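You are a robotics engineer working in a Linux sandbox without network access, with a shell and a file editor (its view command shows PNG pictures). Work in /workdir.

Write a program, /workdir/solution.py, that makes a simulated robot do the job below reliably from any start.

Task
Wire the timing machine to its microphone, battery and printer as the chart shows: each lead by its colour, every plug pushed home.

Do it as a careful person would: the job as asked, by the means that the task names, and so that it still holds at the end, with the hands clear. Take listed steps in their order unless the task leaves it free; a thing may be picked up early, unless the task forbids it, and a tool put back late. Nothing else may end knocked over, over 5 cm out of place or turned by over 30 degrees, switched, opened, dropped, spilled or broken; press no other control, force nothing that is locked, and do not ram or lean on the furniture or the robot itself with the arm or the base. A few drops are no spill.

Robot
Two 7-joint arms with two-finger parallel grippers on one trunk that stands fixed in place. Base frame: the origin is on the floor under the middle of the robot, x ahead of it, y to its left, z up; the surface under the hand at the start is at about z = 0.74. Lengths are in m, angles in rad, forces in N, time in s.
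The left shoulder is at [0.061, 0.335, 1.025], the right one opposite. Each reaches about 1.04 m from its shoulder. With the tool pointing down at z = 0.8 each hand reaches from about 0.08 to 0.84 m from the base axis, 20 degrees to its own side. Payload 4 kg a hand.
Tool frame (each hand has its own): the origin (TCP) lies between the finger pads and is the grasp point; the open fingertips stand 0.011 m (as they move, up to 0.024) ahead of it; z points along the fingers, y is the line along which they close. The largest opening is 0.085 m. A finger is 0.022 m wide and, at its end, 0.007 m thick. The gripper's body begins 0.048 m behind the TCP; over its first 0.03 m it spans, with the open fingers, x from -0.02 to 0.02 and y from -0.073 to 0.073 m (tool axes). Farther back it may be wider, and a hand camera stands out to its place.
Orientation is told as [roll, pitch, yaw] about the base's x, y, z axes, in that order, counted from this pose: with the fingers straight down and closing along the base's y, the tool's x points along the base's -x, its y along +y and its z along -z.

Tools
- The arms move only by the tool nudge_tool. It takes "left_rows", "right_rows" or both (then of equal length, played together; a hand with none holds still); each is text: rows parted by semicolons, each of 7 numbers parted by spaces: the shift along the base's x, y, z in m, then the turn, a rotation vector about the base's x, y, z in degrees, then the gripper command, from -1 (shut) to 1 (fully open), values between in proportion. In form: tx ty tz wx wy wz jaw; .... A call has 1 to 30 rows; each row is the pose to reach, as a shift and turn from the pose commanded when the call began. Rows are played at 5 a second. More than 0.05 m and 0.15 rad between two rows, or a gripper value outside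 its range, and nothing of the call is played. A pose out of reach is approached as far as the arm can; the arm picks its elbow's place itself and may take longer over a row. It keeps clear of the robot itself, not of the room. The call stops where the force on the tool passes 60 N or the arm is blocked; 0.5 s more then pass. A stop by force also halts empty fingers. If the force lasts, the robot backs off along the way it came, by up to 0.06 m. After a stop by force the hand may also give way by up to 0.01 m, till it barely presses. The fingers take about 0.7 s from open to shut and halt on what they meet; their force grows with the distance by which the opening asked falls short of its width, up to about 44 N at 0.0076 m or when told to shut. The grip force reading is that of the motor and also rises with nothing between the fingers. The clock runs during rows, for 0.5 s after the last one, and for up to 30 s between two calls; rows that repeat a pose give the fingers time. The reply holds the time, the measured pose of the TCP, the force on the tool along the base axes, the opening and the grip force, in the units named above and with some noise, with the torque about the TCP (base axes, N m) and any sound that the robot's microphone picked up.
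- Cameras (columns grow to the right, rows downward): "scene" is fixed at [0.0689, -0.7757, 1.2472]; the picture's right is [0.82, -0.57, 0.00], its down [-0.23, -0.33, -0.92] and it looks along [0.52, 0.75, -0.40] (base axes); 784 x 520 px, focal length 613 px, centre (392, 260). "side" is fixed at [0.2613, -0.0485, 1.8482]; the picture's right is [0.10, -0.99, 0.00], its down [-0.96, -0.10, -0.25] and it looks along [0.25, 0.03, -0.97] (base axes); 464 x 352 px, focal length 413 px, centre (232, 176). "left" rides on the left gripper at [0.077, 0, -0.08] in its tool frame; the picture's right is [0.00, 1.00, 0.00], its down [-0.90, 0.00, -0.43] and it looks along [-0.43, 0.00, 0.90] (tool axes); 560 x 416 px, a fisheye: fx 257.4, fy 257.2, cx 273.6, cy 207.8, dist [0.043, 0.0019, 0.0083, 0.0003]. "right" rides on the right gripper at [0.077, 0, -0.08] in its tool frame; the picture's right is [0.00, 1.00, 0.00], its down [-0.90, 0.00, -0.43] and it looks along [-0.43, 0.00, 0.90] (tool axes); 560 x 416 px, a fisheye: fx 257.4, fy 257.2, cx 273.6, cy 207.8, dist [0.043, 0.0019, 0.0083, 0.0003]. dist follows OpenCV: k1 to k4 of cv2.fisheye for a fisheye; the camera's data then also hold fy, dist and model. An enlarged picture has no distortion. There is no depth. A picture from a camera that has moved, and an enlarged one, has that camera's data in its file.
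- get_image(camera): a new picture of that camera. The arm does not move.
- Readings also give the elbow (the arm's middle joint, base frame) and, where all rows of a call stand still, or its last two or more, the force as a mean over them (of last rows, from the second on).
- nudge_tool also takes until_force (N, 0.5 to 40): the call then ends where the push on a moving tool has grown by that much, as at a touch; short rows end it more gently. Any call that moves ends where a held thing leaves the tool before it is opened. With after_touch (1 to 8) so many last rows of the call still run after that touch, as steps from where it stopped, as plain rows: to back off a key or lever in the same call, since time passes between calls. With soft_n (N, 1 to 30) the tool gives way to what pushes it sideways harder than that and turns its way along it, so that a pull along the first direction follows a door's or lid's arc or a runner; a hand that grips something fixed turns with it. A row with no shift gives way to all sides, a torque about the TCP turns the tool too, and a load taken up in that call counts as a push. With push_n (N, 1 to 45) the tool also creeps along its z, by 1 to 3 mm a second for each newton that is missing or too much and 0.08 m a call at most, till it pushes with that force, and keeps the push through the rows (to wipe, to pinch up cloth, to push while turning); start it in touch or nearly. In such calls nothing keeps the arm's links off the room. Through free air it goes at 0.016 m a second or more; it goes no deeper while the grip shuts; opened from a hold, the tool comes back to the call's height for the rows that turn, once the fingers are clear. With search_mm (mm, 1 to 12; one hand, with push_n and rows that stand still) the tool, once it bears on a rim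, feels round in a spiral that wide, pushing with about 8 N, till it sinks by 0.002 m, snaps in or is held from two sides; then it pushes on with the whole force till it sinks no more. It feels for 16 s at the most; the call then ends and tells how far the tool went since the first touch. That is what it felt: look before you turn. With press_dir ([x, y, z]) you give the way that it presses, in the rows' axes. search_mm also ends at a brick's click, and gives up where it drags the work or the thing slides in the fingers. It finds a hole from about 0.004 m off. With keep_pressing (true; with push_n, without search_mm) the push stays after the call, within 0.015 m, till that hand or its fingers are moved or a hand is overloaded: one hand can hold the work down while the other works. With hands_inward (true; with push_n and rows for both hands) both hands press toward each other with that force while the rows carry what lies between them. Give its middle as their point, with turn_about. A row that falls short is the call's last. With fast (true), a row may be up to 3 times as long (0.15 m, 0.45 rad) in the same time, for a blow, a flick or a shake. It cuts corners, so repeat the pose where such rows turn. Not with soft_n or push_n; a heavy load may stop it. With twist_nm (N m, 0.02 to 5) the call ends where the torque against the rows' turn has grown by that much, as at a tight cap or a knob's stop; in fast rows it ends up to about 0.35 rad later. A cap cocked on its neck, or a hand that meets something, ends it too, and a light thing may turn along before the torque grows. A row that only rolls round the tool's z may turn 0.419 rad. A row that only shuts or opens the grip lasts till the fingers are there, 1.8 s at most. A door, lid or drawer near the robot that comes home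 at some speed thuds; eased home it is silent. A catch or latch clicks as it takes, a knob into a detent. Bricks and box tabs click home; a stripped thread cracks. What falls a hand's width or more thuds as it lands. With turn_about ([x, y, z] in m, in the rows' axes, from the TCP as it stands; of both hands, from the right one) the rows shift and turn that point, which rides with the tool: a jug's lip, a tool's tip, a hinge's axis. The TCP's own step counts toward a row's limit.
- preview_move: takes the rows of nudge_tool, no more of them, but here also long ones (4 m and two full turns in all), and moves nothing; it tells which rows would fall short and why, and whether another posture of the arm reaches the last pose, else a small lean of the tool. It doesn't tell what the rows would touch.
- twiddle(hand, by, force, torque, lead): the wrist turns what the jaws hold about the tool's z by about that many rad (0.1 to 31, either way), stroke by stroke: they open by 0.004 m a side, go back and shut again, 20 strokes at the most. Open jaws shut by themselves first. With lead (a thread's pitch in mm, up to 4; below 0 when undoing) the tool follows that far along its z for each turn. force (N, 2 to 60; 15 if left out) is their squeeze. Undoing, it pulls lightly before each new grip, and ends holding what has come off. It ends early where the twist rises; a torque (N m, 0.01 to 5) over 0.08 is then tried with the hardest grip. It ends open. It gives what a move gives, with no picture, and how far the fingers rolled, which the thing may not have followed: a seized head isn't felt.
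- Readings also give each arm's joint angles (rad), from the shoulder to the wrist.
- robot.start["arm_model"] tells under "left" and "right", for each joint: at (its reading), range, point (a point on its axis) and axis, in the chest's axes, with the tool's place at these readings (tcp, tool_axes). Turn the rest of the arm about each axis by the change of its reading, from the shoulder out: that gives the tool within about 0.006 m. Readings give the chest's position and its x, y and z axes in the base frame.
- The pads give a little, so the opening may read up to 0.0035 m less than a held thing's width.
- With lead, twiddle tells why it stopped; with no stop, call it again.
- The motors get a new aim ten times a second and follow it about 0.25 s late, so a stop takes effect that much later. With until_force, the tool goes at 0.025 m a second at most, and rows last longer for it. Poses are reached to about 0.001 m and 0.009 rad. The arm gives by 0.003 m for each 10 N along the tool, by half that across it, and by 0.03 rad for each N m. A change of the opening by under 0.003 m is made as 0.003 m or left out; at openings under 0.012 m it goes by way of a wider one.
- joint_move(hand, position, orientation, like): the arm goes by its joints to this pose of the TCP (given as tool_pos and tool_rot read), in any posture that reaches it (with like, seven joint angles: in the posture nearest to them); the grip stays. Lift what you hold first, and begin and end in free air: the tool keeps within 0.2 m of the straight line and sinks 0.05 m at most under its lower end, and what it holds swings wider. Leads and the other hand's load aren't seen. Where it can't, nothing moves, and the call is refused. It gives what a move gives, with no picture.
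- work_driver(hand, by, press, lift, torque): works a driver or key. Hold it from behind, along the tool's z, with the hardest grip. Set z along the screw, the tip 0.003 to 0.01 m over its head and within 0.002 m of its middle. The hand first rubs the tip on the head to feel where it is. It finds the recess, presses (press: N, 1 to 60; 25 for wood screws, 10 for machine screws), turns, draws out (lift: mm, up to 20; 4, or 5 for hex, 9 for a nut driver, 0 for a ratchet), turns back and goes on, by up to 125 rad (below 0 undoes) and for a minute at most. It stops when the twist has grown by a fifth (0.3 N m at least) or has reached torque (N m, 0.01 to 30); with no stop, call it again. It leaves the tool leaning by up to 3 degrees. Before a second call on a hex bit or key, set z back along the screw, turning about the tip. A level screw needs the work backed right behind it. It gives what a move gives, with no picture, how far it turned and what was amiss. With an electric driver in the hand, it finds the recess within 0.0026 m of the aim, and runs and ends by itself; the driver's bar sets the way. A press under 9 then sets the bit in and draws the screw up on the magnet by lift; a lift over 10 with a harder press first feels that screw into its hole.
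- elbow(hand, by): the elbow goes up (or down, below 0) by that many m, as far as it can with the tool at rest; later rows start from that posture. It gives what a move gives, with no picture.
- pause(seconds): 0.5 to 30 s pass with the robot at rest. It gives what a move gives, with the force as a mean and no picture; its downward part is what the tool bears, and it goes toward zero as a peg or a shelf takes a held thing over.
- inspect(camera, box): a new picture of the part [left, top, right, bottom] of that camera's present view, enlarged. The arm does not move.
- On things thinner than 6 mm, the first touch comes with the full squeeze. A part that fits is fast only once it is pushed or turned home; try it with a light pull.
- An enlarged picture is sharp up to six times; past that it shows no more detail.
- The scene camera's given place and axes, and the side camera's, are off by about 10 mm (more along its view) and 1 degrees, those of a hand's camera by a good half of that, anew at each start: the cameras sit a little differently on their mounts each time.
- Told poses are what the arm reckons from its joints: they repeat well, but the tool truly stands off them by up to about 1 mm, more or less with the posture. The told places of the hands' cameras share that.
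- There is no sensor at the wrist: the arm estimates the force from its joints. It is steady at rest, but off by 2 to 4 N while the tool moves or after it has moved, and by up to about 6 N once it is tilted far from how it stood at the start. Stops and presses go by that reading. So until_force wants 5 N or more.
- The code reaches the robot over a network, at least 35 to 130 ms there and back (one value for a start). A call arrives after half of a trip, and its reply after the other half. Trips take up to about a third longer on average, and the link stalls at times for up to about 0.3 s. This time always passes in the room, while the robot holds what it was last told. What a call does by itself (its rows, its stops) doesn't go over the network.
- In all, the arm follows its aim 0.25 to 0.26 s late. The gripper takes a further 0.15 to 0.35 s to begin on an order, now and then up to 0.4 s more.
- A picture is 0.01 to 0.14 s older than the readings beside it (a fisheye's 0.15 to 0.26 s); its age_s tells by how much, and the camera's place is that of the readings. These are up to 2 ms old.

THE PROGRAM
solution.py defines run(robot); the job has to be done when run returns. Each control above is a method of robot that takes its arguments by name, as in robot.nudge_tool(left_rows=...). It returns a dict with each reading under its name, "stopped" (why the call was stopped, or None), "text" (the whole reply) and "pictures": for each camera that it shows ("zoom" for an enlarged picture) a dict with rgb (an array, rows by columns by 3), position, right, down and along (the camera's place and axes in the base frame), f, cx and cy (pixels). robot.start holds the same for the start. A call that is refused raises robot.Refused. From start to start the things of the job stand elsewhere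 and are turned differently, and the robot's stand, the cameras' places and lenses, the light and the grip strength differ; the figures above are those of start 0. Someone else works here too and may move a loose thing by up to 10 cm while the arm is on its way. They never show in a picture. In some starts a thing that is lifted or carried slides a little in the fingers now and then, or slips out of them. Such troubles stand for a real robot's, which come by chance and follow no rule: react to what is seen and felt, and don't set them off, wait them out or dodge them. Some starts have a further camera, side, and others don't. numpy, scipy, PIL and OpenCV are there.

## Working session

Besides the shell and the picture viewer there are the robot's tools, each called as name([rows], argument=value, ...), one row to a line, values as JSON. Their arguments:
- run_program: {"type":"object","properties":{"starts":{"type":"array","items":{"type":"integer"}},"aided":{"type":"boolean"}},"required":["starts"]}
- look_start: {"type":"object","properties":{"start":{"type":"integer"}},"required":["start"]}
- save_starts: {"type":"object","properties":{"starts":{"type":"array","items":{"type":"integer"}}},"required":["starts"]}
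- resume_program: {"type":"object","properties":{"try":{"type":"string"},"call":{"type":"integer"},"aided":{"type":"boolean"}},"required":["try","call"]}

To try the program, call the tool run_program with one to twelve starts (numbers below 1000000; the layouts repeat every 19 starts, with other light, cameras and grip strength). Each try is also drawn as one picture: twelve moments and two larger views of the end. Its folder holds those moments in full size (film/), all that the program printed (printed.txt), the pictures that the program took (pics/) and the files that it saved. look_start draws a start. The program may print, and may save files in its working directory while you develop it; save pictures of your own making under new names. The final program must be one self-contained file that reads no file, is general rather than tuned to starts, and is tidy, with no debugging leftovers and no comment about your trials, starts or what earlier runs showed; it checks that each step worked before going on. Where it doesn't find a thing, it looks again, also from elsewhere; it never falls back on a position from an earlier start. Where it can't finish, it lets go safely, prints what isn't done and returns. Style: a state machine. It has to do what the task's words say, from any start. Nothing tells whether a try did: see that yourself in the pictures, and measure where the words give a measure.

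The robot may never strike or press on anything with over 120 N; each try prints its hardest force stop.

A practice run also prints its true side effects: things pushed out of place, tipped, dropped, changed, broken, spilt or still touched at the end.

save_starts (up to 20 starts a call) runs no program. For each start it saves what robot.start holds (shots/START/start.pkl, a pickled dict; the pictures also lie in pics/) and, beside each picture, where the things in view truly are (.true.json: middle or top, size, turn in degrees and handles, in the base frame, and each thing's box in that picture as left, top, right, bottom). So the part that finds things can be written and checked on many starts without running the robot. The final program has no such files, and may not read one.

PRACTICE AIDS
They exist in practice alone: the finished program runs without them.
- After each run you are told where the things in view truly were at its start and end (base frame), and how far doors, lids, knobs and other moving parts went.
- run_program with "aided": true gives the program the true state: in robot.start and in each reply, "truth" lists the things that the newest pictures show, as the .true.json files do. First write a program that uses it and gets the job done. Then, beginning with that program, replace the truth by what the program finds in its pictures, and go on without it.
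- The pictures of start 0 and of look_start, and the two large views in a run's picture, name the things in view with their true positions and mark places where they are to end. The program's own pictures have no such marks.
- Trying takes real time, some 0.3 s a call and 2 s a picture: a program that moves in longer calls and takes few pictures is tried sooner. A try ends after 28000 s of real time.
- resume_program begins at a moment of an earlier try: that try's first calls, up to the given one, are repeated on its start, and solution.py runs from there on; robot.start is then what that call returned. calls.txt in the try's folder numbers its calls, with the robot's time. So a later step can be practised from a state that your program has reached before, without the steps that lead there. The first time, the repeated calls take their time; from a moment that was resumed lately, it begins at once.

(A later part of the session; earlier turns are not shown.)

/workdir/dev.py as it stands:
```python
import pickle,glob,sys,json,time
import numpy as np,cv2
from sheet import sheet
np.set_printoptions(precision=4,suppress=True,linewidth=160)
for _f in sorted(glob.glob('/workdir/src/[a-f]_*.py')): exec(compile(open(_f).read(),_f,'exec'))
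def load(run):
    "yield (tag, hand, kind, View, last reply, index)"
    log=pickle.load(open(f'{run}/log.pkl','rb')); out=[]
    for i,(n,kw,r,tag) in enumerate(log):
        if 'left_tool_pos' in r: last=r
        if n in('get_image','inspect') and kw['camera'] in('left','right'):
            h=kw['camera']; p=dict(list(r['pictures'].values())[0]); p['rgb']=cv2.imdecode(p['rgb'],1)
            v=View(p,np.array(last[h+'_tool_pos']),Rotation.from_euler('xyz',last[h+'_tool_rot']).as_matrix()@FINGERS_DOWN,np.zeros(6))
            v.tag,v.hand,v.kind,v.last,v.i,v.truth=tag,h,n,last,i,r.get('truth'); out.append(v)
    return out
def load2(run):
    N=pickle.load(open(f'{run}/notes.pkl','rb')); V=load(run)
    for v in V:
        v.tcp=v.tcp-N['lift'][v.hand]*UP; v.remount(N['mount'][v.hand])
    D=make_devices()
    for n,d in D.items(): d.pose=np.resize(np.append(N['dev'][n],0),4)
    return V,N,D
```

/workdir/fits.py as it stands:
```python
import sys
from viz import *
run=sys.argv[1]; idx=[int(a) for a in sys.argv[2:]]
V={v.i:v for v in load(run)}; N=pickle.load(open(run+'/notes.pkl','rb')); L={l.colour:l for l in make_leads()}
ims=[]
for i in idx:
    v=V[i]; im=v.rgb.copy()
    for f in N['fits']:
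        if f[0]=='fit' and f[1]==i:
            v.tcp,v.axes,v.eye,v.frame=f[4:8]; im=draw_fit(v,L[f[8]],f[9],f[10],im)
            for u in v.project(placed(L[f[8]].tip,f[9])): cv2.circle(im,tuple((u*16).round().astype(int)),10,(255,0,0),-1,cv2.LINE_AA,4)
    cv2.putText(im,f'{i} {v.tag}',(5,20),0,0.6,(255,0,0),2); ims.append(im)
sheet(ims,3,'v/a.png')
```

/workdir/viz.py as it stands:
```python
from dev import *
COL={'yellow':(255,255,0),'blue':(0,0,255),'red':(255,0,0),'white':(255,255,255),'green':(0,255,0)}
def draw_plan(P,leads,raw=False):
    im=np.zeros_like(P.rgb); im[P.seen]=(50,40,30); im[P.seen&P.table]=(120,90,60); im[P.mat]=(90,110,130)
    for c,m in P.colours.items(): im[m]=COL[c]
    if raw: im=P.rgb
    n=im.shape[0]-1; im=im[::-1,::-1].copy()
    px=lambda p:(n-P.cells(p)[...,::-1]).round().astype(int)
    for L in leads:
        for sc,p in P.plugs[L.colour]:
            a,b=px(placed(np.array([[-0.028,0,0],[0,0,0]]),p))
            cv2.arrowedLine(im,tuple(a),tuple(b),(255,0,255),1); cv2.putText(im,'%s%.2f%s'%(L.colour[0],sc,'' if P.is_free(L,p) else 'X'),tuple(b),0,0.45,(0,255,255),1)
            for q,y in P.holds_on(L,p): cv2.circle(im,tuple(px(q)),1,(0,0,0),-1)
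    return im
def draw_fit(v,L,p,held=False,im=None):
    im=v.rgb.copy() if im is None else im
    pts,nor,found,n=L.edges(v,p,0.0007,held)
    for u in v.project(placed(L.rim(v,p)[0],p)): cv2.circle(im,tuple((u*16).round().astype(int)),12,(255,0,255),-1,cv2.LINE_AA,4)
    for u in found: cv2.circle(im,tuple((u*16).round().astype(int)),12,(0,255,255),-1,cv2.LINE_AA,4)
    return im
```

```bash
cd /workdir && cat > t23.py <<'EOF'
import pickle,sys,numpy as np
np.set_printoptions(precision=2,suppress=True,linewidth=200,sign=' ')
for run in sys.argv[1:]:
    log=pickle.load(open(run+'/log.pkl','rb')); last=None; out=0
    for i,(n,kw,r,tag) in enumerate(log):
        if 'left_tool_pos' not in r: continue
        w=tag.split()
        if n=='nudge_tool' and w and w[0] in('AIM','PUSH') and last is not None:
            h='left' if 'left_rows' in kw else 'right'
            row=np.array(kw[h+'_rows'].split(';')[-1].split(),float)
            d=(np.array(r[h+'_tool_pos'])-last[h+'_tool_pos'])*1000
            if row[0]<0.03 and out<48 and (w[0]=='AIM' or kw.get('until_force')==7):
                print(i,w[0],h[0],'cmd',row[:3]*1000,'got',d,'err',d-row[:3]*1000,'rot',(np.array(r[h+'_tool_rot'])-last[h+'_tool_rot'])*1000,np.radians(row[3:6])*1000); out+=1
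        last=r
EOF
python t23.py runs/010_start1
```

```text
115 AIM r cmd [17.03  4.44 -0.48] got [ 17.    4.5   0.3] err [-0.03  0.06  0.78] rot [ 0.  0.  0.] [ 2.66  1.71  2.04]
116 AIM r cmd [-0.01  0.07 -0.86] got [ 0.7  0.7 -1.3] err [ 0.71  0.63 -0.44] rot [ 0.  0.  0.] [ 0.  0.  0.]
117 AIM r cmd [-0.71 -0.63  0.44] got [-1.  -1.   0.4] err [-0.29 -0.37 -0.04] rot [ 1.  0.  0.] [ 0.  0.  0.]
118 AIM r cmd [ 0.29  0.34  0.04] got [-0.1  0.  -0.1] err [-0.39 -0.34 -0.14] rot [-1.  0.  0.] [ 0.  0.  0.]
119 PUSH r cmd [ 7.39  0.76  0.  ] got [ 7.6  1.2  0. ] err [ 0.21  0.44  0.  ] rot [ 0.  0.  0.] [ 0.  0.  0.]
154 AIM l cmd [17.3   0.43 -0.14] got [17.4  0.8 -0.4] err [ 0.1   0.37 -0.26] rot [ 7. -5. -1.] [ 1.82 -1.9   3.13]
155 AIM l cmd [-0.17 -0.33  0.1 ] got [-0.1  0.   0. ] err [ 0.07  0.33 -0.1 ] rot [ 0.  0.  0.] [ 0.  0.  0.]
156 AIM l cmd [-0.07 -0.33  0.1 ] got [-0.2 -0.4  0.4] err [-0.13 -0.07  0.3 ] rot [ 0.  0.  0.] [ 0.  0.  0.]
157 AIM l cmd [ 0.13  0.07 -0.3 ] got [-0.1  0.   0. ] err [-0.23 -0.07  0.3 ] rot [ 0.  0.  0.] [ 0.  0.  0.]
158 PUSH l cmd [ 7.22 -0.23  0.  ] got [ 7.5 -0.2 -0.5] err [ 0.28  0.03 -0.5 ] rot [ 0.  0.  0.] [ 0.  0.  0.]
222 AIM l cmd [18.16  0.4  -0.7 ] got [18.7  0.7 -0.9] err [ 0.54  0.3  -0.2 ] rot [ 4.  7.  6.] [ 1.95  1.88  5.35]
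223 AIM l cmd [-0.43 -0.4   0.37] got [-0.1 -0.7  0.9] err [ 0.33 -0.3   0.53] rot [ 2. -2.  1.] [ 0.  0.  0.]
224 AIM l cmd [-0.38  0.21 -0.6 ] got [-0.1  0.2 -0.4] err [ 0.28 -0.01  0.2 ] rot [-2.  2. -1.] [ 0.  0.  0.]
225 PUSH l cmd [ 6.76 -0.23  0.  ] got [ 4.8 -0.1  0.1] err [-1.96  0.13  0.1 ] rot [ 0. -2.  0.] [ 0.  0.  0.]
367 AIM l cmd [16.6   3.22 -0.23] got [ 16.4   3.4   0. ] err [-0.2   0.18  0.23] rot [ 0.  0.  0.] [-3.66 -1.2  -2.63]
368 AIM l cmd [ 0.23 -0.34 -0.2 ] got [ 0.  -0.1  0.2] err [-0.23  0.24  0.4 ] rot [ 0.  0.  0.] [ 0.  0.  0.]
369 AIM l cmd [ 0.23 -0.24 -0.4 ] got [ 0.9 -0.3 -1.3] err [ 0.67 -0.06 -0.9 ] rot [ 0.  0.  0.] [ 0.  0.  0.]
370 AIM l cmd [-0.67  0.06  0.9 ] got [-1.1 -0.4  1.2] err [-0.43 -0.46  0.3 ] rot [ 0.  0.  0.] [ 0.  0.  0.]
371 PUSH l cmd [ 7.44  0.68  0.  ] got [ 6.4  0.8 -0.6] err [-1.04  0.12 -0.6 ] rot [ 0.  2.  0.] [ 0.  0.  0.]
450 AIM l cmd [17.98  1.71 -0.99] got [17.9  1.6 -1.2] err [-0.08 -0.11 -0.21] rot [-9.  2. 10.] [-1.76  3.82  3.23]
451 PUSH l cmd [ 7.03 -0.2   0.  ] got [ 5.7 -0.6  0.8] err [-1.33 -0.4   0.8 ] rot [ 2.  2. -1.] [ 0.  0.  0.]
491 AIM l cmd [17.15  3.24 -0.64] got [17.   3.8 -1. ] err [-0.15  0.56 -0.36] rot [ 0.  0.  0.] [ 0.06 -0.69  1.52]
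492 AIM l cmd [ 0.16 -0.51  0.38] got [ 0.  -0.1  0.1] err [-0.16  0.41 -0.28] rot [ 0.  0.  0.] [ 0.  0.  0.]
493 AIM l cmd [ 0.16 -0.41  0.28] got [ 0.6 -1.7  1.1] err [ 0.44 -1.29  0.82] rot [ 0.  0.  0.] [ 0.  0.  0.]
494 AIM l cmd [-0.44  1.29 -0.82] got [-0.4  1.6 -1.2] err [ 0.04  0.31 -0.38] rot [ 0.  0.  0.] [ 0.  0.  0.]
495 PUSH l cmd [ 6.9   0.63  0.  ] got [ 5.2  0.4  0.4] err [-1.7  -0.23  0.4 ] rot [ 2.  4.  1.] [ 0.  0.  0.]
611 AIM l cmd [16.4   2.33 -0.3 ] got [ 16.1   2.7   0.1] err [-0.3   0.37  0.4 ] rot [ 0.  0.  0.] [-1.7  -1.81  1.87]
612 AIM l cmd [ 0.33 -0.34 -0.35] got [ 0.7 -0.6  0. ] err [ 0.37 -0.26  0.35] rot [ 0.  0.  0.] [ 0.  0.  0.]
613 AIM l cmd [-0.37  0.26 -0.35] got [-0.8  0.6 -1.2] err [-0.43  0.34 -0.85] rot [ 0.  0.  0.] [ 0.  0.  0.]
614 AIM l cmd [ 0.43 -0.34  0.85] got [ 0.8 -0.6  0.9] err [ 0.37 -0.26  0.05] rot [ 0.  0.  0.] [ 0.  0.  0.]
615 PUSH l cmd [ 6.63  0.68  0.  ] got [ 4.6  0.   0. ] err [-2.03 -0.68  0.  ] rot [ 0.  4.  0.] [ 0.  0.  0.]
694 AIM l cmd [17.28  2.07 -0.24] got [17.   2.  -0.8] err [-0.28 -0.07 -0.56] rot [ 0.  0.  0.] [ 1.88  1.53 -2.53]
695 AIM l cmd [ 0.24  0.03  0.51] got [ 0.  -0.1  0.3] err [-0.24 -0.13 -0.21] rot [ 0.  0.  0.] [ 0.  0.  0.]
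696 AIM l cmd [ 0.24  0.13  0.21] got [ 0.8  0.5  0.6] err [ 0.56  0.37  0.39] rot [ 0.  0.  0.] [ 0.  0.  0.]
697 AIM l cmd [-0.56 -0.37 -0.39] got [-0.8 -0.8  0.5] err [-0.24 -0.43  0.89] rot [ 0.  0.  0.] [ 0.  0.  0.]
698 PUSH l cmd [ 7.24 -0.01  0.  ] got [ 4.4 -0.2 -0.6] err [-2.84 -0.19 -0.6 ] rot [ 2.  7. -2.] [ 0.  0.  0.]
742 AIM r cmd [17.45  2.37 -0.46] got [17.3  2.4 -0.4] err [-0.15  0.03  0.06] rot [-4. -8.  0.] [-2.03 -4.97  0.66]
743 PUSH r cmd [ 7.08 -0.2   0.  ] got [ 5.7 -0.3 -0.3] err [-1.38 -0.1  -0.3 ] rot [-1.  4.  2.] [ 0.  0.  0.]
836 AIM l cmd [17.35 -0.26  0.08] got [17.7 -0.7 -0.2] err [ 0.35 -0.44 -0.28] rot [ 0.  0.  0.] [ 1.93  0.63  1.77]
837 AIM l cmd [-0.36  0.54  0.26] got [-0.6  0.5  0.4] err [-0.24 -0.04  0.14] rot [ 0.  0.  0.] [ 0.  0.  0.]
838 PUSH l cmd [ 7.22 -0.47  0.  ] got [ 6.1 -0.1  0.4] err [-1.12  0.37  0.4 ] rot [ 0.  2.  0.] [ 0.  0.  0.]
955 AIM l cmd [ 17.19   2.61   0.27] got [ 16.9   2.8   0.9] err [-0.29  0.19  0.63] rot [ 0.  0.  0.] [ 0.15 -1.34 -1.81]
956 AIM l cmd [ 0.32 -0.24 -0.59] got [ 0.7 -0.3 -1. ] err [ 0.38 -0.06 -0.41] rot [ 0.  0.  0.] [ 0.  0.  0.]
957 AIM l cmd [-0.38  0.06  0.41] got [ 0.  0.  0.] err [ 0.38 -0.06 -0.41] rot [ 0.  0.  0.] [ 0.  0.  0.]
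958 AIM l cmd [-0.38  0.06  0.41] got [-0.7  0.2  1.1] err [-0.32  0.14  0.69] rot [ 0.  0.  0.] [ 0.  0.  0.]
959 PUSH l cmd [ 7.26  0.78  0.  ] got [ 5.6  0.4 -0.5] err [-1.66 -0.38 -0.5 ] rot [ 2.  2. -1.] [ 0.  0.  0.]
```

```bash
cd /workdir && python - <<'EOF'
import pickle,numpy as np
log=pickle.load(open('runs/010_start0/log.pkl','rb'))
for i in (792,795,796,800,888,437,438,445,540,541,546):
    n,kw,r,t=log[i]
    if n=='preview_move': print(i,kw,r['text'][:500])
    else: print(i,n,{k:v for k,v in r.items() if 'right' in k})
s=log[0][2]
for h in('left','right'):
    m=s['arm_model'][h]; print(h,m.keys()); print(m)
EOF
```

```text
792 nudge_tool {'right_tool_pos': [0.5901, -0.0271, 0.9498], 'right_tool_rot': [0.002, 0.0, 0.0], 'right_contact_force': [1.8, 0.3, 1.9], 'right_mean force': [1.69, 0.0, 2.03], 'right_moment': [-0.04, 0.11, 0.0], 'right_finger_gap': 0.0852, 'right_grip_force': 0.1, 'right_joint angles': [0.159, 0.993, -1.047, 0.937, 0.812, 1.555, 2.21], 'right_elbow': [0.406, -0.2829, 1.259], "right joints allow a turn about the tool's z of": [5.76, -0.873]}
795 {'right_rows': '-0.07389 -0.03765 -0.18532 -0.09253 -0.08544 85.43586 1.00000;-0.07407 -0.04265 -0.17532 -0.09253 -0.08544 85.43586 1.00000;-0.10532 0.00136 -0.14032 -0.11378 -0.01668 16.68095 1.00000;-0.10532 0.00136 -0.18532 -0.11378 -0.01668 16.68095 1.00000'} right hand would fall short: row 1, 2 (row 1: joint 7 at its end (1 is at the shoulder); short by 0.018 m and 0.14 rad; another posture of the arm reaches the last pose)
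796 {'right_rows': '-0.07455 -0.04584 -0.18301 14.80697 -16.21967 84.47730 1.00000;-0.07473 -0.05083 -0.17301 14.80697 -16.21967 84.47730 1.00000;-0.11318 -0.00100 -0.13801 2.79865 -19.87429 16.49075 1.00000;-0.11318 -0.00100 -0.18301 2.79865 -19.87429 16.49075 1.00000'} right hand would fall short: row 1, 2 (row 1: joint 7 at its end (1 is at the shoulder); short by 0.022 m and 0.175 rad; another posture of the arm reaches the last pose)
800 {'right_rows': '-0.07395 -0.03748 -0.18378 -7.58995 7.96387 85.70987 1.00000;-0.07413 -0.04248 -0.17378 -7.58995 7.96387 85.70987 1.00000;-0.10518 0.00148 -0.13878 -1.61276 9.90778 17.14721 1.00000;-0.10518 0.00148 -0.18378 -1.61276 9.90778 17.14721 1.00000'} right hand would fall short: row 1, 2, 3 (row 1: joint 7 at its end (1 is at the shoulder); short by 0.022 m and 0.175 rad; another posture of the arm reaches the last pose)
888 {'right_rows': '-0.08906 -0.12666 -0.18472 0.35573 0.03117 71.94159 1.00000;-0.08924 -0.13166 -0.17472 0.35573 0.03117 71.94159 1.00000;-0.19146 -0.01701 -0.13972 0.29119 -0.16387 3.18686 1.00000;-0.19146 -0.01701 -0.18472 0.29119 -0.16387 3.18686 1.00000'} every row is in reach
437 {'right_rows': '0.29407 0.29721 -0.14032 3.11494 -7.57250 42.55999 -1.00000;0.29407 0.29721 -0.23503 3.11494 -7.57250 42.55999 -1.00000'} right hand would fall short: row 1, 2 (row 1: joint 7 at its end (1 is at the shoulder); short by 0.055 m and 0.105 rad; another posture of the arm reaches the last pose)
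438 {'right_rows': '0.29433 0.29240 -0.14032 15.33146 -10.02633 32.36246 -1.00000;0.29433 0.29240 -0.23350 15.33146 -10.02633 32.36246 -1.00000'} right hand would fall short: row 1 (row 1: joint 7 at its end (1 is at the shoulder); short by 0.009 m and 0.017 rad; another posture of the arm reaches the last pose)
445 {'right_rows': '0.29433 0.29240 -0.14032 17.85592 8.78670 -86.61064 -1.00000;0.29433 0.29240 -0.23356 17.85592 8.78670 -86.61064 -1.00000'} every row is in reach
540 {'right_rows': '0.27036 0.44618 -0.12670 8.77357 -16.52696 54.74970 1.00000;0.27036 0.44618 -0.16170 8.77357 -16.52696 54.74970 1.00000'} right hand would fall short: row 1, 2 (row 1: joint 7 at its end (1 is at the shoulder); short by 0.05 m and 0.105 rad; another posture of the arm reaches the last pose)
541 {'right_rows': '0.27077 0.44167 -0.12657 17.23381 -24.31293 68.75321 1.00000;0.27077 0.44167 -0.16157 17.23381 -24.31293 68.75321 1.00000'} right hand would fall short: row 1, 2 (row 1: joint 7 at its end (1 is at the shoulder); short by 0.121 m and 0.314 rad; another posture of the arm reaches the last pose)
546 {'right_rows': '0.27036 0.44618 -0.12616 19.86550 6.17269 -103.83988 1.00000;0.27036 0.44618 -0.16116 19.86550 6.17269 -103.83988 1.00000'} every row is in reach
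left dict_keys(['at', 'range', 'point', 'axis', 'slides', 'tcp', 'tool_axes'])
{'at': [0.11257, 0.20001, -0.34872, 1.31441, 0.06702, 1.63747, 2.69339], 'range': [[-3.05433, 3.05433], [-2.19911, 2.19911], [-3.05433, 3.05433], [0.03491, 2.53073], [-3.05433, 3.05433], [-2.04204, 2.04204], [-3.05433, 3.05433]], 'point': [[0.06, 0.33, -0.1284], [0.0606, 0.3353, 0.0], [0.1028, 0.337, 0.2062], [0.1416, 0.3266, 0.4128], [0.326, 0.2304, 0.4274], [0.4211, 0.1843, 0.4346], [0.4211, 0.1838, 0.2671]], 'axis': [[0.0, 0.0, -1.0], [0.1123, 0.9937, 0.0], [0.1974, -0.0223, 0.9801], [0.4382, 0.8963, -0.0679], [0.8983, -0.4341, 0.0679], [0.4351, 0.9004, -0.0011], [0.0007, -0.0015, -1.0]], 'slides': [False, False, False, False, False, False, False], 'tcp': [0.4212, 0.1836, 0.1251], 'tool_axes': [[-1.0, 0.0019, -0.0007], [0.0019, 1.0, -0.0015], [0.0007, -0.0015, -1.0]]}
right dict_keys(['at', 'range', 'point', 'axis', 'slides', 'tcp', 'tool_axes'])
{'at': [-0.43476, 0.21136, -0.91647, 1.56696, 0.16842, 1.44618, 2.64993], 'range': [[-3.05433, 3.05433], [-2.19911, 2.19911], [-3.05433, 3.05433], [0.03491, 2.53073], [-3.05433, 3.05433], [-2.04204, 2.04204], [-3.05433, 3.05433]], 'point': [[0.06, -0.33, -0.1284], [0.0577, -0.3349, 0.0], [0.0951, -0.3592, 0.2057], [0.1322, -0.3722, 0.4125], [0.3117, -0.2689, 0.3877], [0.4042, -0.2191, 0.3746], [0.4042, -0.2189, 0.2072]], 'axis': [[0.0, 0.0, 1.0], [0.4211, 0.907, 0.0], [-0.1902, 0.0883, -0.9778], [-0.4474, 0.8787, 0.1664], [-0.8746, -0.4688, 0.1238], [-0.4724, 0.8814, 0.0], [-0.0004, -0.0002, 1.0]], 'slides': [False, False, False, False, False, False, False], 'tcp': [0.4043, -0.2189, 0.0651], 'tool_axes': [[-1.0, -0.0003, -0.0004], [-0.0003, 1.0, 0.0002], [0.0004, 0.0002, -1.0]]}
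```

```bash
cd /workdir && cat > t24.py <<'EOF'
from dev import *
# sudden moves of things between pictures
for run in sys.argv[1:]:
    V=load(run); print(run)
    a,b=0,0
    last={}
    for v in V:
        for t in v.truth or []:
            n=t['name']
            if 'plug' in n or 'lead' in n: continue
            c=np.array([*t['centre'][:2],t['yaw']/573])
            if n in last and np.linalg.norm(c-last[n])>0.006: print('  ',v.i,v.tag,n,(c-last[n])*[1,1,573])
            last[n]=c
EOF
python t24.py runs/010_start[0136]; python - <<'EOF'
from dev import *
V=load('runs/010_start0')
for v in V:
    if 404<v.i<=436:
        print(v.i,v.tag,[(t['centre'],t['yaw'],t['tilt']) for t in (v.truth or []) if t['name']=='red plug'])
EOF
grep "^41[0-8] \|^42[0-9] " runs/010_start0/dbg.txt | cut -c1-200;  python fits.py runs/010_start0 410 415 423 428 433 453
```

```text
runs/010_start0
   220 VERIFY yellow microphone stand [ 0.007 -0.002 -2.   ]
   313 VERIFY blue microphone stand [0.008 0.001 2.   ]
   346 VERIFY blue microphone stand [0.015 0.005 3.   ]
   919 CHECK red strip printer [ -0.145   0.075 -15.   ]
runs/010_start1
   268 VERIFY blue microphone stand [0.015 0.005 5.   ]
   303 VERIFY blue microphone stand [0.008 0.002 2.   ]
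   338 VERIFY blue microphone stand [0.009 0.005 1.   ]
   547 VERIFY red timing machine [0.01  0.002 1.   ]
   713 VERIFY white strip printer [ 0.002  0.003 -4.   ]
   876 VERIFY green strip printer [ 0.005 -0.001  2.   ]
runs/010_start3
   440 VERIFY red timing machine [0.007 0.001 1.   ]
   560 VERIFY white strip printer [ 0.004  0.001 -3.   ]
   592 VERIFY white strip printer [ 0.007 -0.001 -2.   ]
   729 VERIFY blue microphone stand [0.007 0.004 1.   ]
   765 VERIFY blue microphone stand [0.006 0.001 2.   ]
   801 VERIFY blue microphone stand [0.017 0.01  3.   ]
   980 VERIFY yellow timing machine [ 0.005  0.    -2.   ]
runs/010_start6
   252 VERIFY green strip printer [0.012 0.002 5.   ]
   378 VERIFY yellow timing machine [ 0.006 -0.002 -2.   ]
   421 VERIFY yellow timing machine [ 0.005 -0.002 -2.   ]
   877 VERIFY green battery pack [ 0.008 -0.001  3.   ]
405 VERIFY blue [([0.511, 0.018, 0.746], -74.0, 90), ([0.533, -0.063, 0.746], -74.0, 90)]
407 INSPECT red [([0.511, 0.018, 0.746], -74.0, 90), ([0.533, -0.063, 0.746], -74.0, 90)]
409 INSPECT red [([0.511, 0.018, 0.746], -74.0, 90), ([0.533, -0.063, 0.746], -74.0, 90)]
410 INSPECT red [([0.511, 0.018, 0.746], -74.0, 90), ([0.533, -0.063, 0.746], -74.0, 90)]
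415 GRASP red [([0.511, 0.018, 0.746], -74.0, 90), ([0.533, -0.063, 0.746], -74.0, 90)]
418 SCAN red [([0.511, 0.018, 0.746], -74.0, 90), ([0.533, -0.063, 0.746], -74.0, 90)]
420 INSPECT red [([0.511, 0.018, 0.746], -74.0, 90), ([0.533, -0.063, 0.746], -74.0, 90)]
422 INSPECT red [([0.511, 0.018, 0.746], -74.0, 90), ([0.533, -0.063, 0.746], -74.0, 90)]
423 INSPECT red [([0.511, 0.018, 0.746], -74.0, 90), ([0.533, -0.063, 0.746], -74.0, 90)]
428 GRASP red [([0.511, 0.018, 0.746], -74.0, 90), ([0.533, -0.063, 0.746], -74.0, 90)]
433 GRASP red [([0.511, 0.018, 0.746], -74.0, 90), ([0.534, -0.063, 0.746], -74.0, 90)]
410 overhead [0.524 0.02  0.745 0.275 0.   ] 1.0000 True
411 == GRASP red 0 left
415 two views [0.524 0.02  0.746 0.277 0.001] [-0.04   0.147  0.374  1.532  0.447] 0.1887
415 == CHOOSE red 0 left
415 == SCAN red 0 left
418 survey left [0.483 0.037] [('red', [0.548, -0.059, 0.314], 0.96, True), ('red', [0.526, 0.022, 0.314], 0.95, True), ('white', [0.553, -0.134, -0.105], 0.99, np.False_), ('white', [0.548, -0.214, 0
418 == CHOOSE red 0 left
418 [(np.float64(4.5), 'red', 0), (np.float64(1.5), 'red', 1), (np.float64(11.5), 'white', 0), (np.float64(2.5), 'white', 1), (np.float64(2.5), 'green', 0), (np.float64(12.5), 'green', 1)]
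418 == INSPECT red 1 left
420 locate battery 5 [ 0.654 -0.16   0.112 -0.   ] [-0.276 -0.815 -0.551 -0.025] 0.9424 0.2749
422 survey left [ 0.545 -0.063] [('red', [0.523, 0.022, 0.314], 0.97, True), ('red', [0.547, -0.06, 0.314], 0.95, True), ('white', [0.548, -0.214, 0.0], 0.97, True), ('white', [0.551, -0.134, -0.105],
423 overhead [ 0.546 -0.061  0.745  0.273  0.   ] 1.0000 True
424 == GRASP red 1 left
428 two views [ 0.547 -0.061  0.742  0.273  0.   ] [ 0.17   0.763 -2.962  0.427  0.001] 0.6132
```

View /workdir/v/a.png

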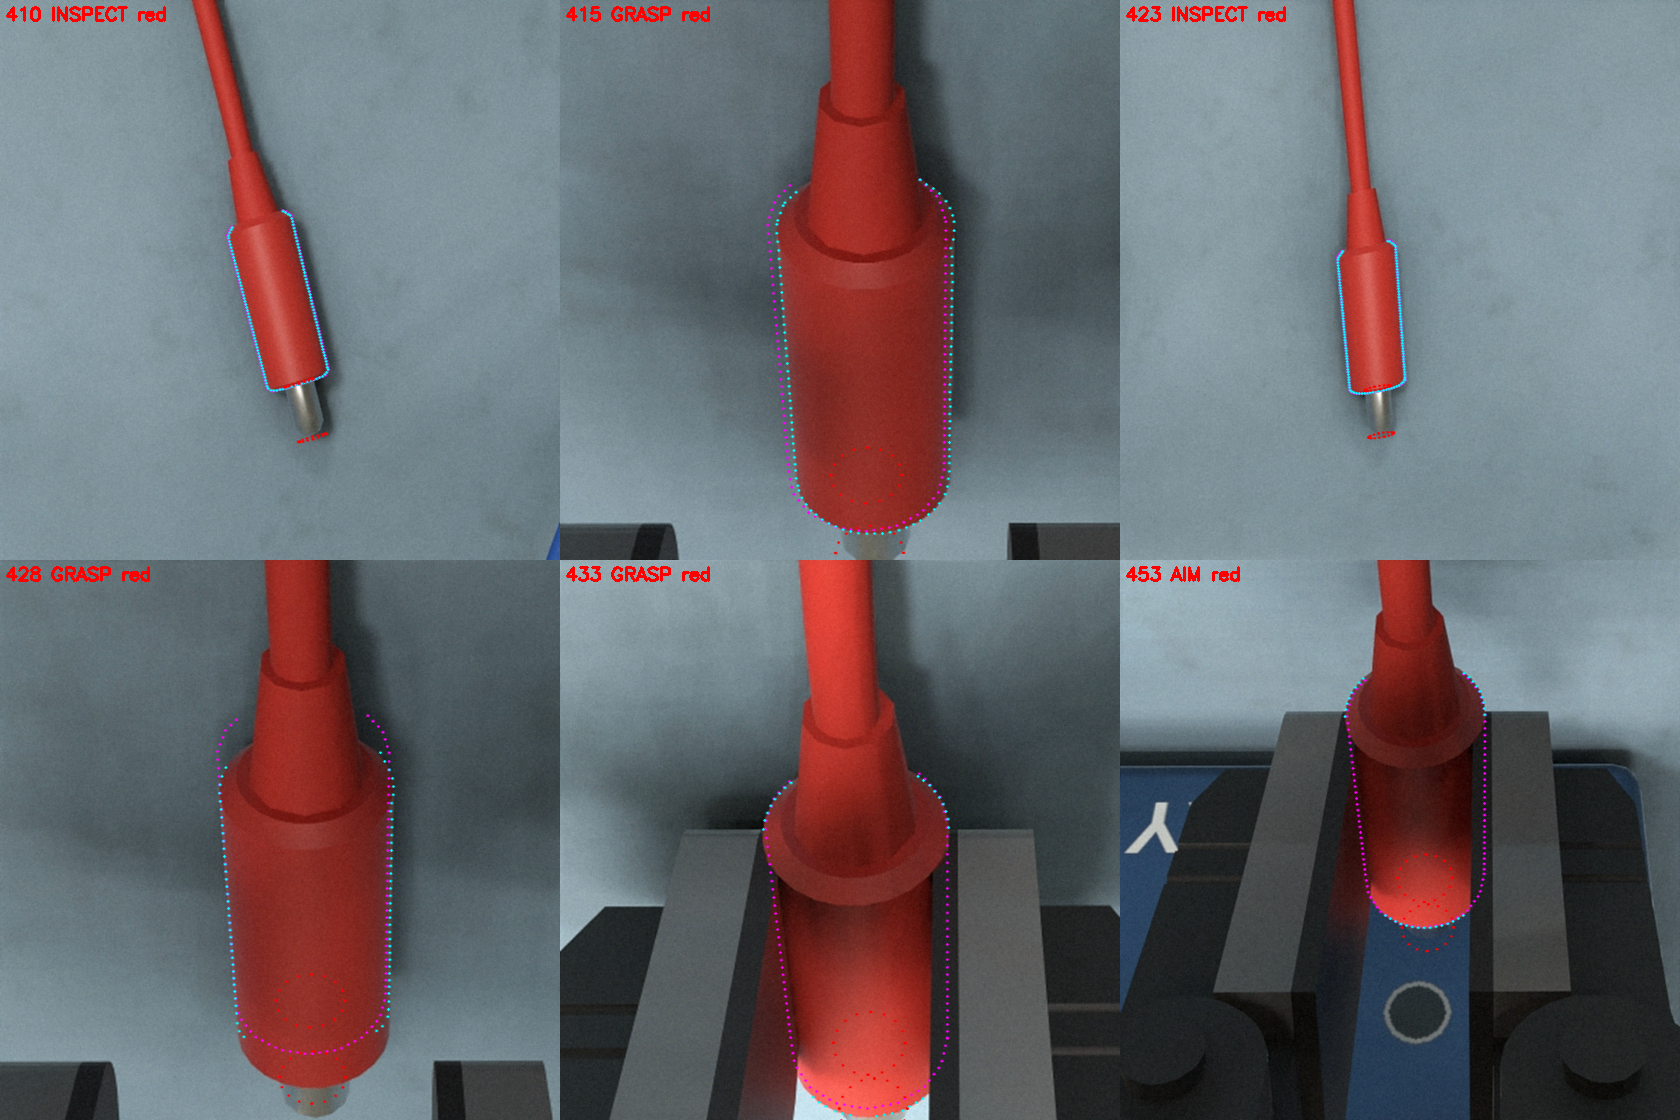

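```bash
cd /workdir; ls; wc -l src/*.py; cat src/a_core.py
```

```text
ba0.py
ba1.py
ba2.py
base0.py
cal0.pkl
dev.py
exp1.py
exp2.py
exp3.py
fits.py
flt.sh
layouts.py
lg.py
mk.sh
pics
runs
sheet.py
shots
show.py
solution.py
src
src_v1
start0
t1.py
t10.py
t11.py
t12.py
t13.py
t14.py
t15.py
t16.py
t17.py
t18.py
t19.py
t2.py
t20.py
t21.py
t22.py
t23.py
t24.py
t3.py
t4.py
t5.py
t6.py
t7.py
t8.py
t9.py
v
viz.py
   78 src/a_core.py
  230 src/b_front.py
  297 src/c_plug.py
  161 src/d_hand.py
  225 src/e_bench.py
  584 src/f_job.py
   22 src/x_collect.py
   22 src/x_rec.py
   25 src/x_run.py
 1644 total
from dataclasses import dataclass
from enum import Enum, auto

import cv2
import numpy as np
from scipy.optimize import least_squares
from scipy.spatial.transform import Rotation

TABLE = 0.74
UP = np.array([0.0, 0.0, 1.0])
FINGERS_DOWN = np.diag([-1.0, 1.0, -1.0])
CAMERA_PLACE = np.array([0.077, 0.0, -0.08])
CAMERA_AXES = np.array([[0.0, 1.0, 0.0], [-0.9026, 0.0, -0.4305], [-0.4305, 0.0, 0.9026]])


def heading(yaw):
    return np.array([np.cos(yaw), np.sin(yaw), 0.0])


def leftward(yaw):
    return np.array([-np.sin(yaw), np.cos(yaw), 0.0])


def wrap(angle):
    return (angle + np.pi) % (2 * np.pi) - np.pi


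def turned(yaw, rise=0.0, roll=0.0):
    """Axes (ahead, left, up) as columns, after a roll, a rise of the nose and a yaw."""
    return Rotation.from_euler("xyz", [roll, -rise, yaw]).as_matrix()


def tool_axes(yaw, tilt=0.0, roll=0.0):
    """Tool axes with the fingers swung forward from the vertical by tilt."""
    return turned(yaw, tilt, roll) @ FINGERS_DOWN


class View:
    """A picture of a hand camera, placed by the tool's pose and the camera's mount error."""

    def __init__(self, picture, tcp, axes, mount):
        self.picture, self.rgb = picture, picture["rgb"]
        self.tcp, self.axes = tcp, axes
        self.remount(mount)

    def remount(self, mount):
        self.eye = self.tcp + self.axes @ (CAMERA_PLACE + mount[:3] @ CAMERA_AXES)
        self.frame = Rotation.from_rotvec(mount[3:]).as_matrix().T @ CAMERA_AXES @ self.axes.T
        return self

    def project(self, points):
        p = self.picture
        c = (np.asarray(points) - self.eye) @ self.frame.T
        if p.get("model") == "fisheye":
            r = np.maximum(np.hypot(c[..., 0], c[..., 1]), 1e-9)
            t = np.arctan2(r, c[..., 2])
            scale = t * np.polyval([*p["dist"][::-1], 1.0], t * t) / r
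        else:
            scale = 1.0 / np.maximum(c[..., 2], 1e-6)
        return np.stack([p["f"] * scale * c[..., 0] + p["cx"],
                         p.get("fy", p["f"]) * scale * c[..., 1] + p["cy"]], -1)

    def footprint(self, point):
        """The size of a pixel at a point."""
        return (point - self.eye) @ self.frame[2] / self.picture["f"]

    def holds(self, pixels, margin=0):
        rows, columns = self.rgb.shape[:2]
        return np.all((pixels >= margin) & (pixels <= [columns - 1 - margin, rows - 1 - margin]), -1)

    def sample(self, points, image=None):
        """The picture's values at a two-dimensional grid of points."""
        return lookup(self.rgb if image is None else image, self.project(points))


def lookup(image, pixels):
    pixels = np.clip(pixels, -1e4, 1e4).astype(np.float32)
    return cv2.remap(image, pixels[..., 0], pixels[..., 1], cv2.INTER_LINEAR, borderMode=cv2.BORDER_REPLICATE)
```

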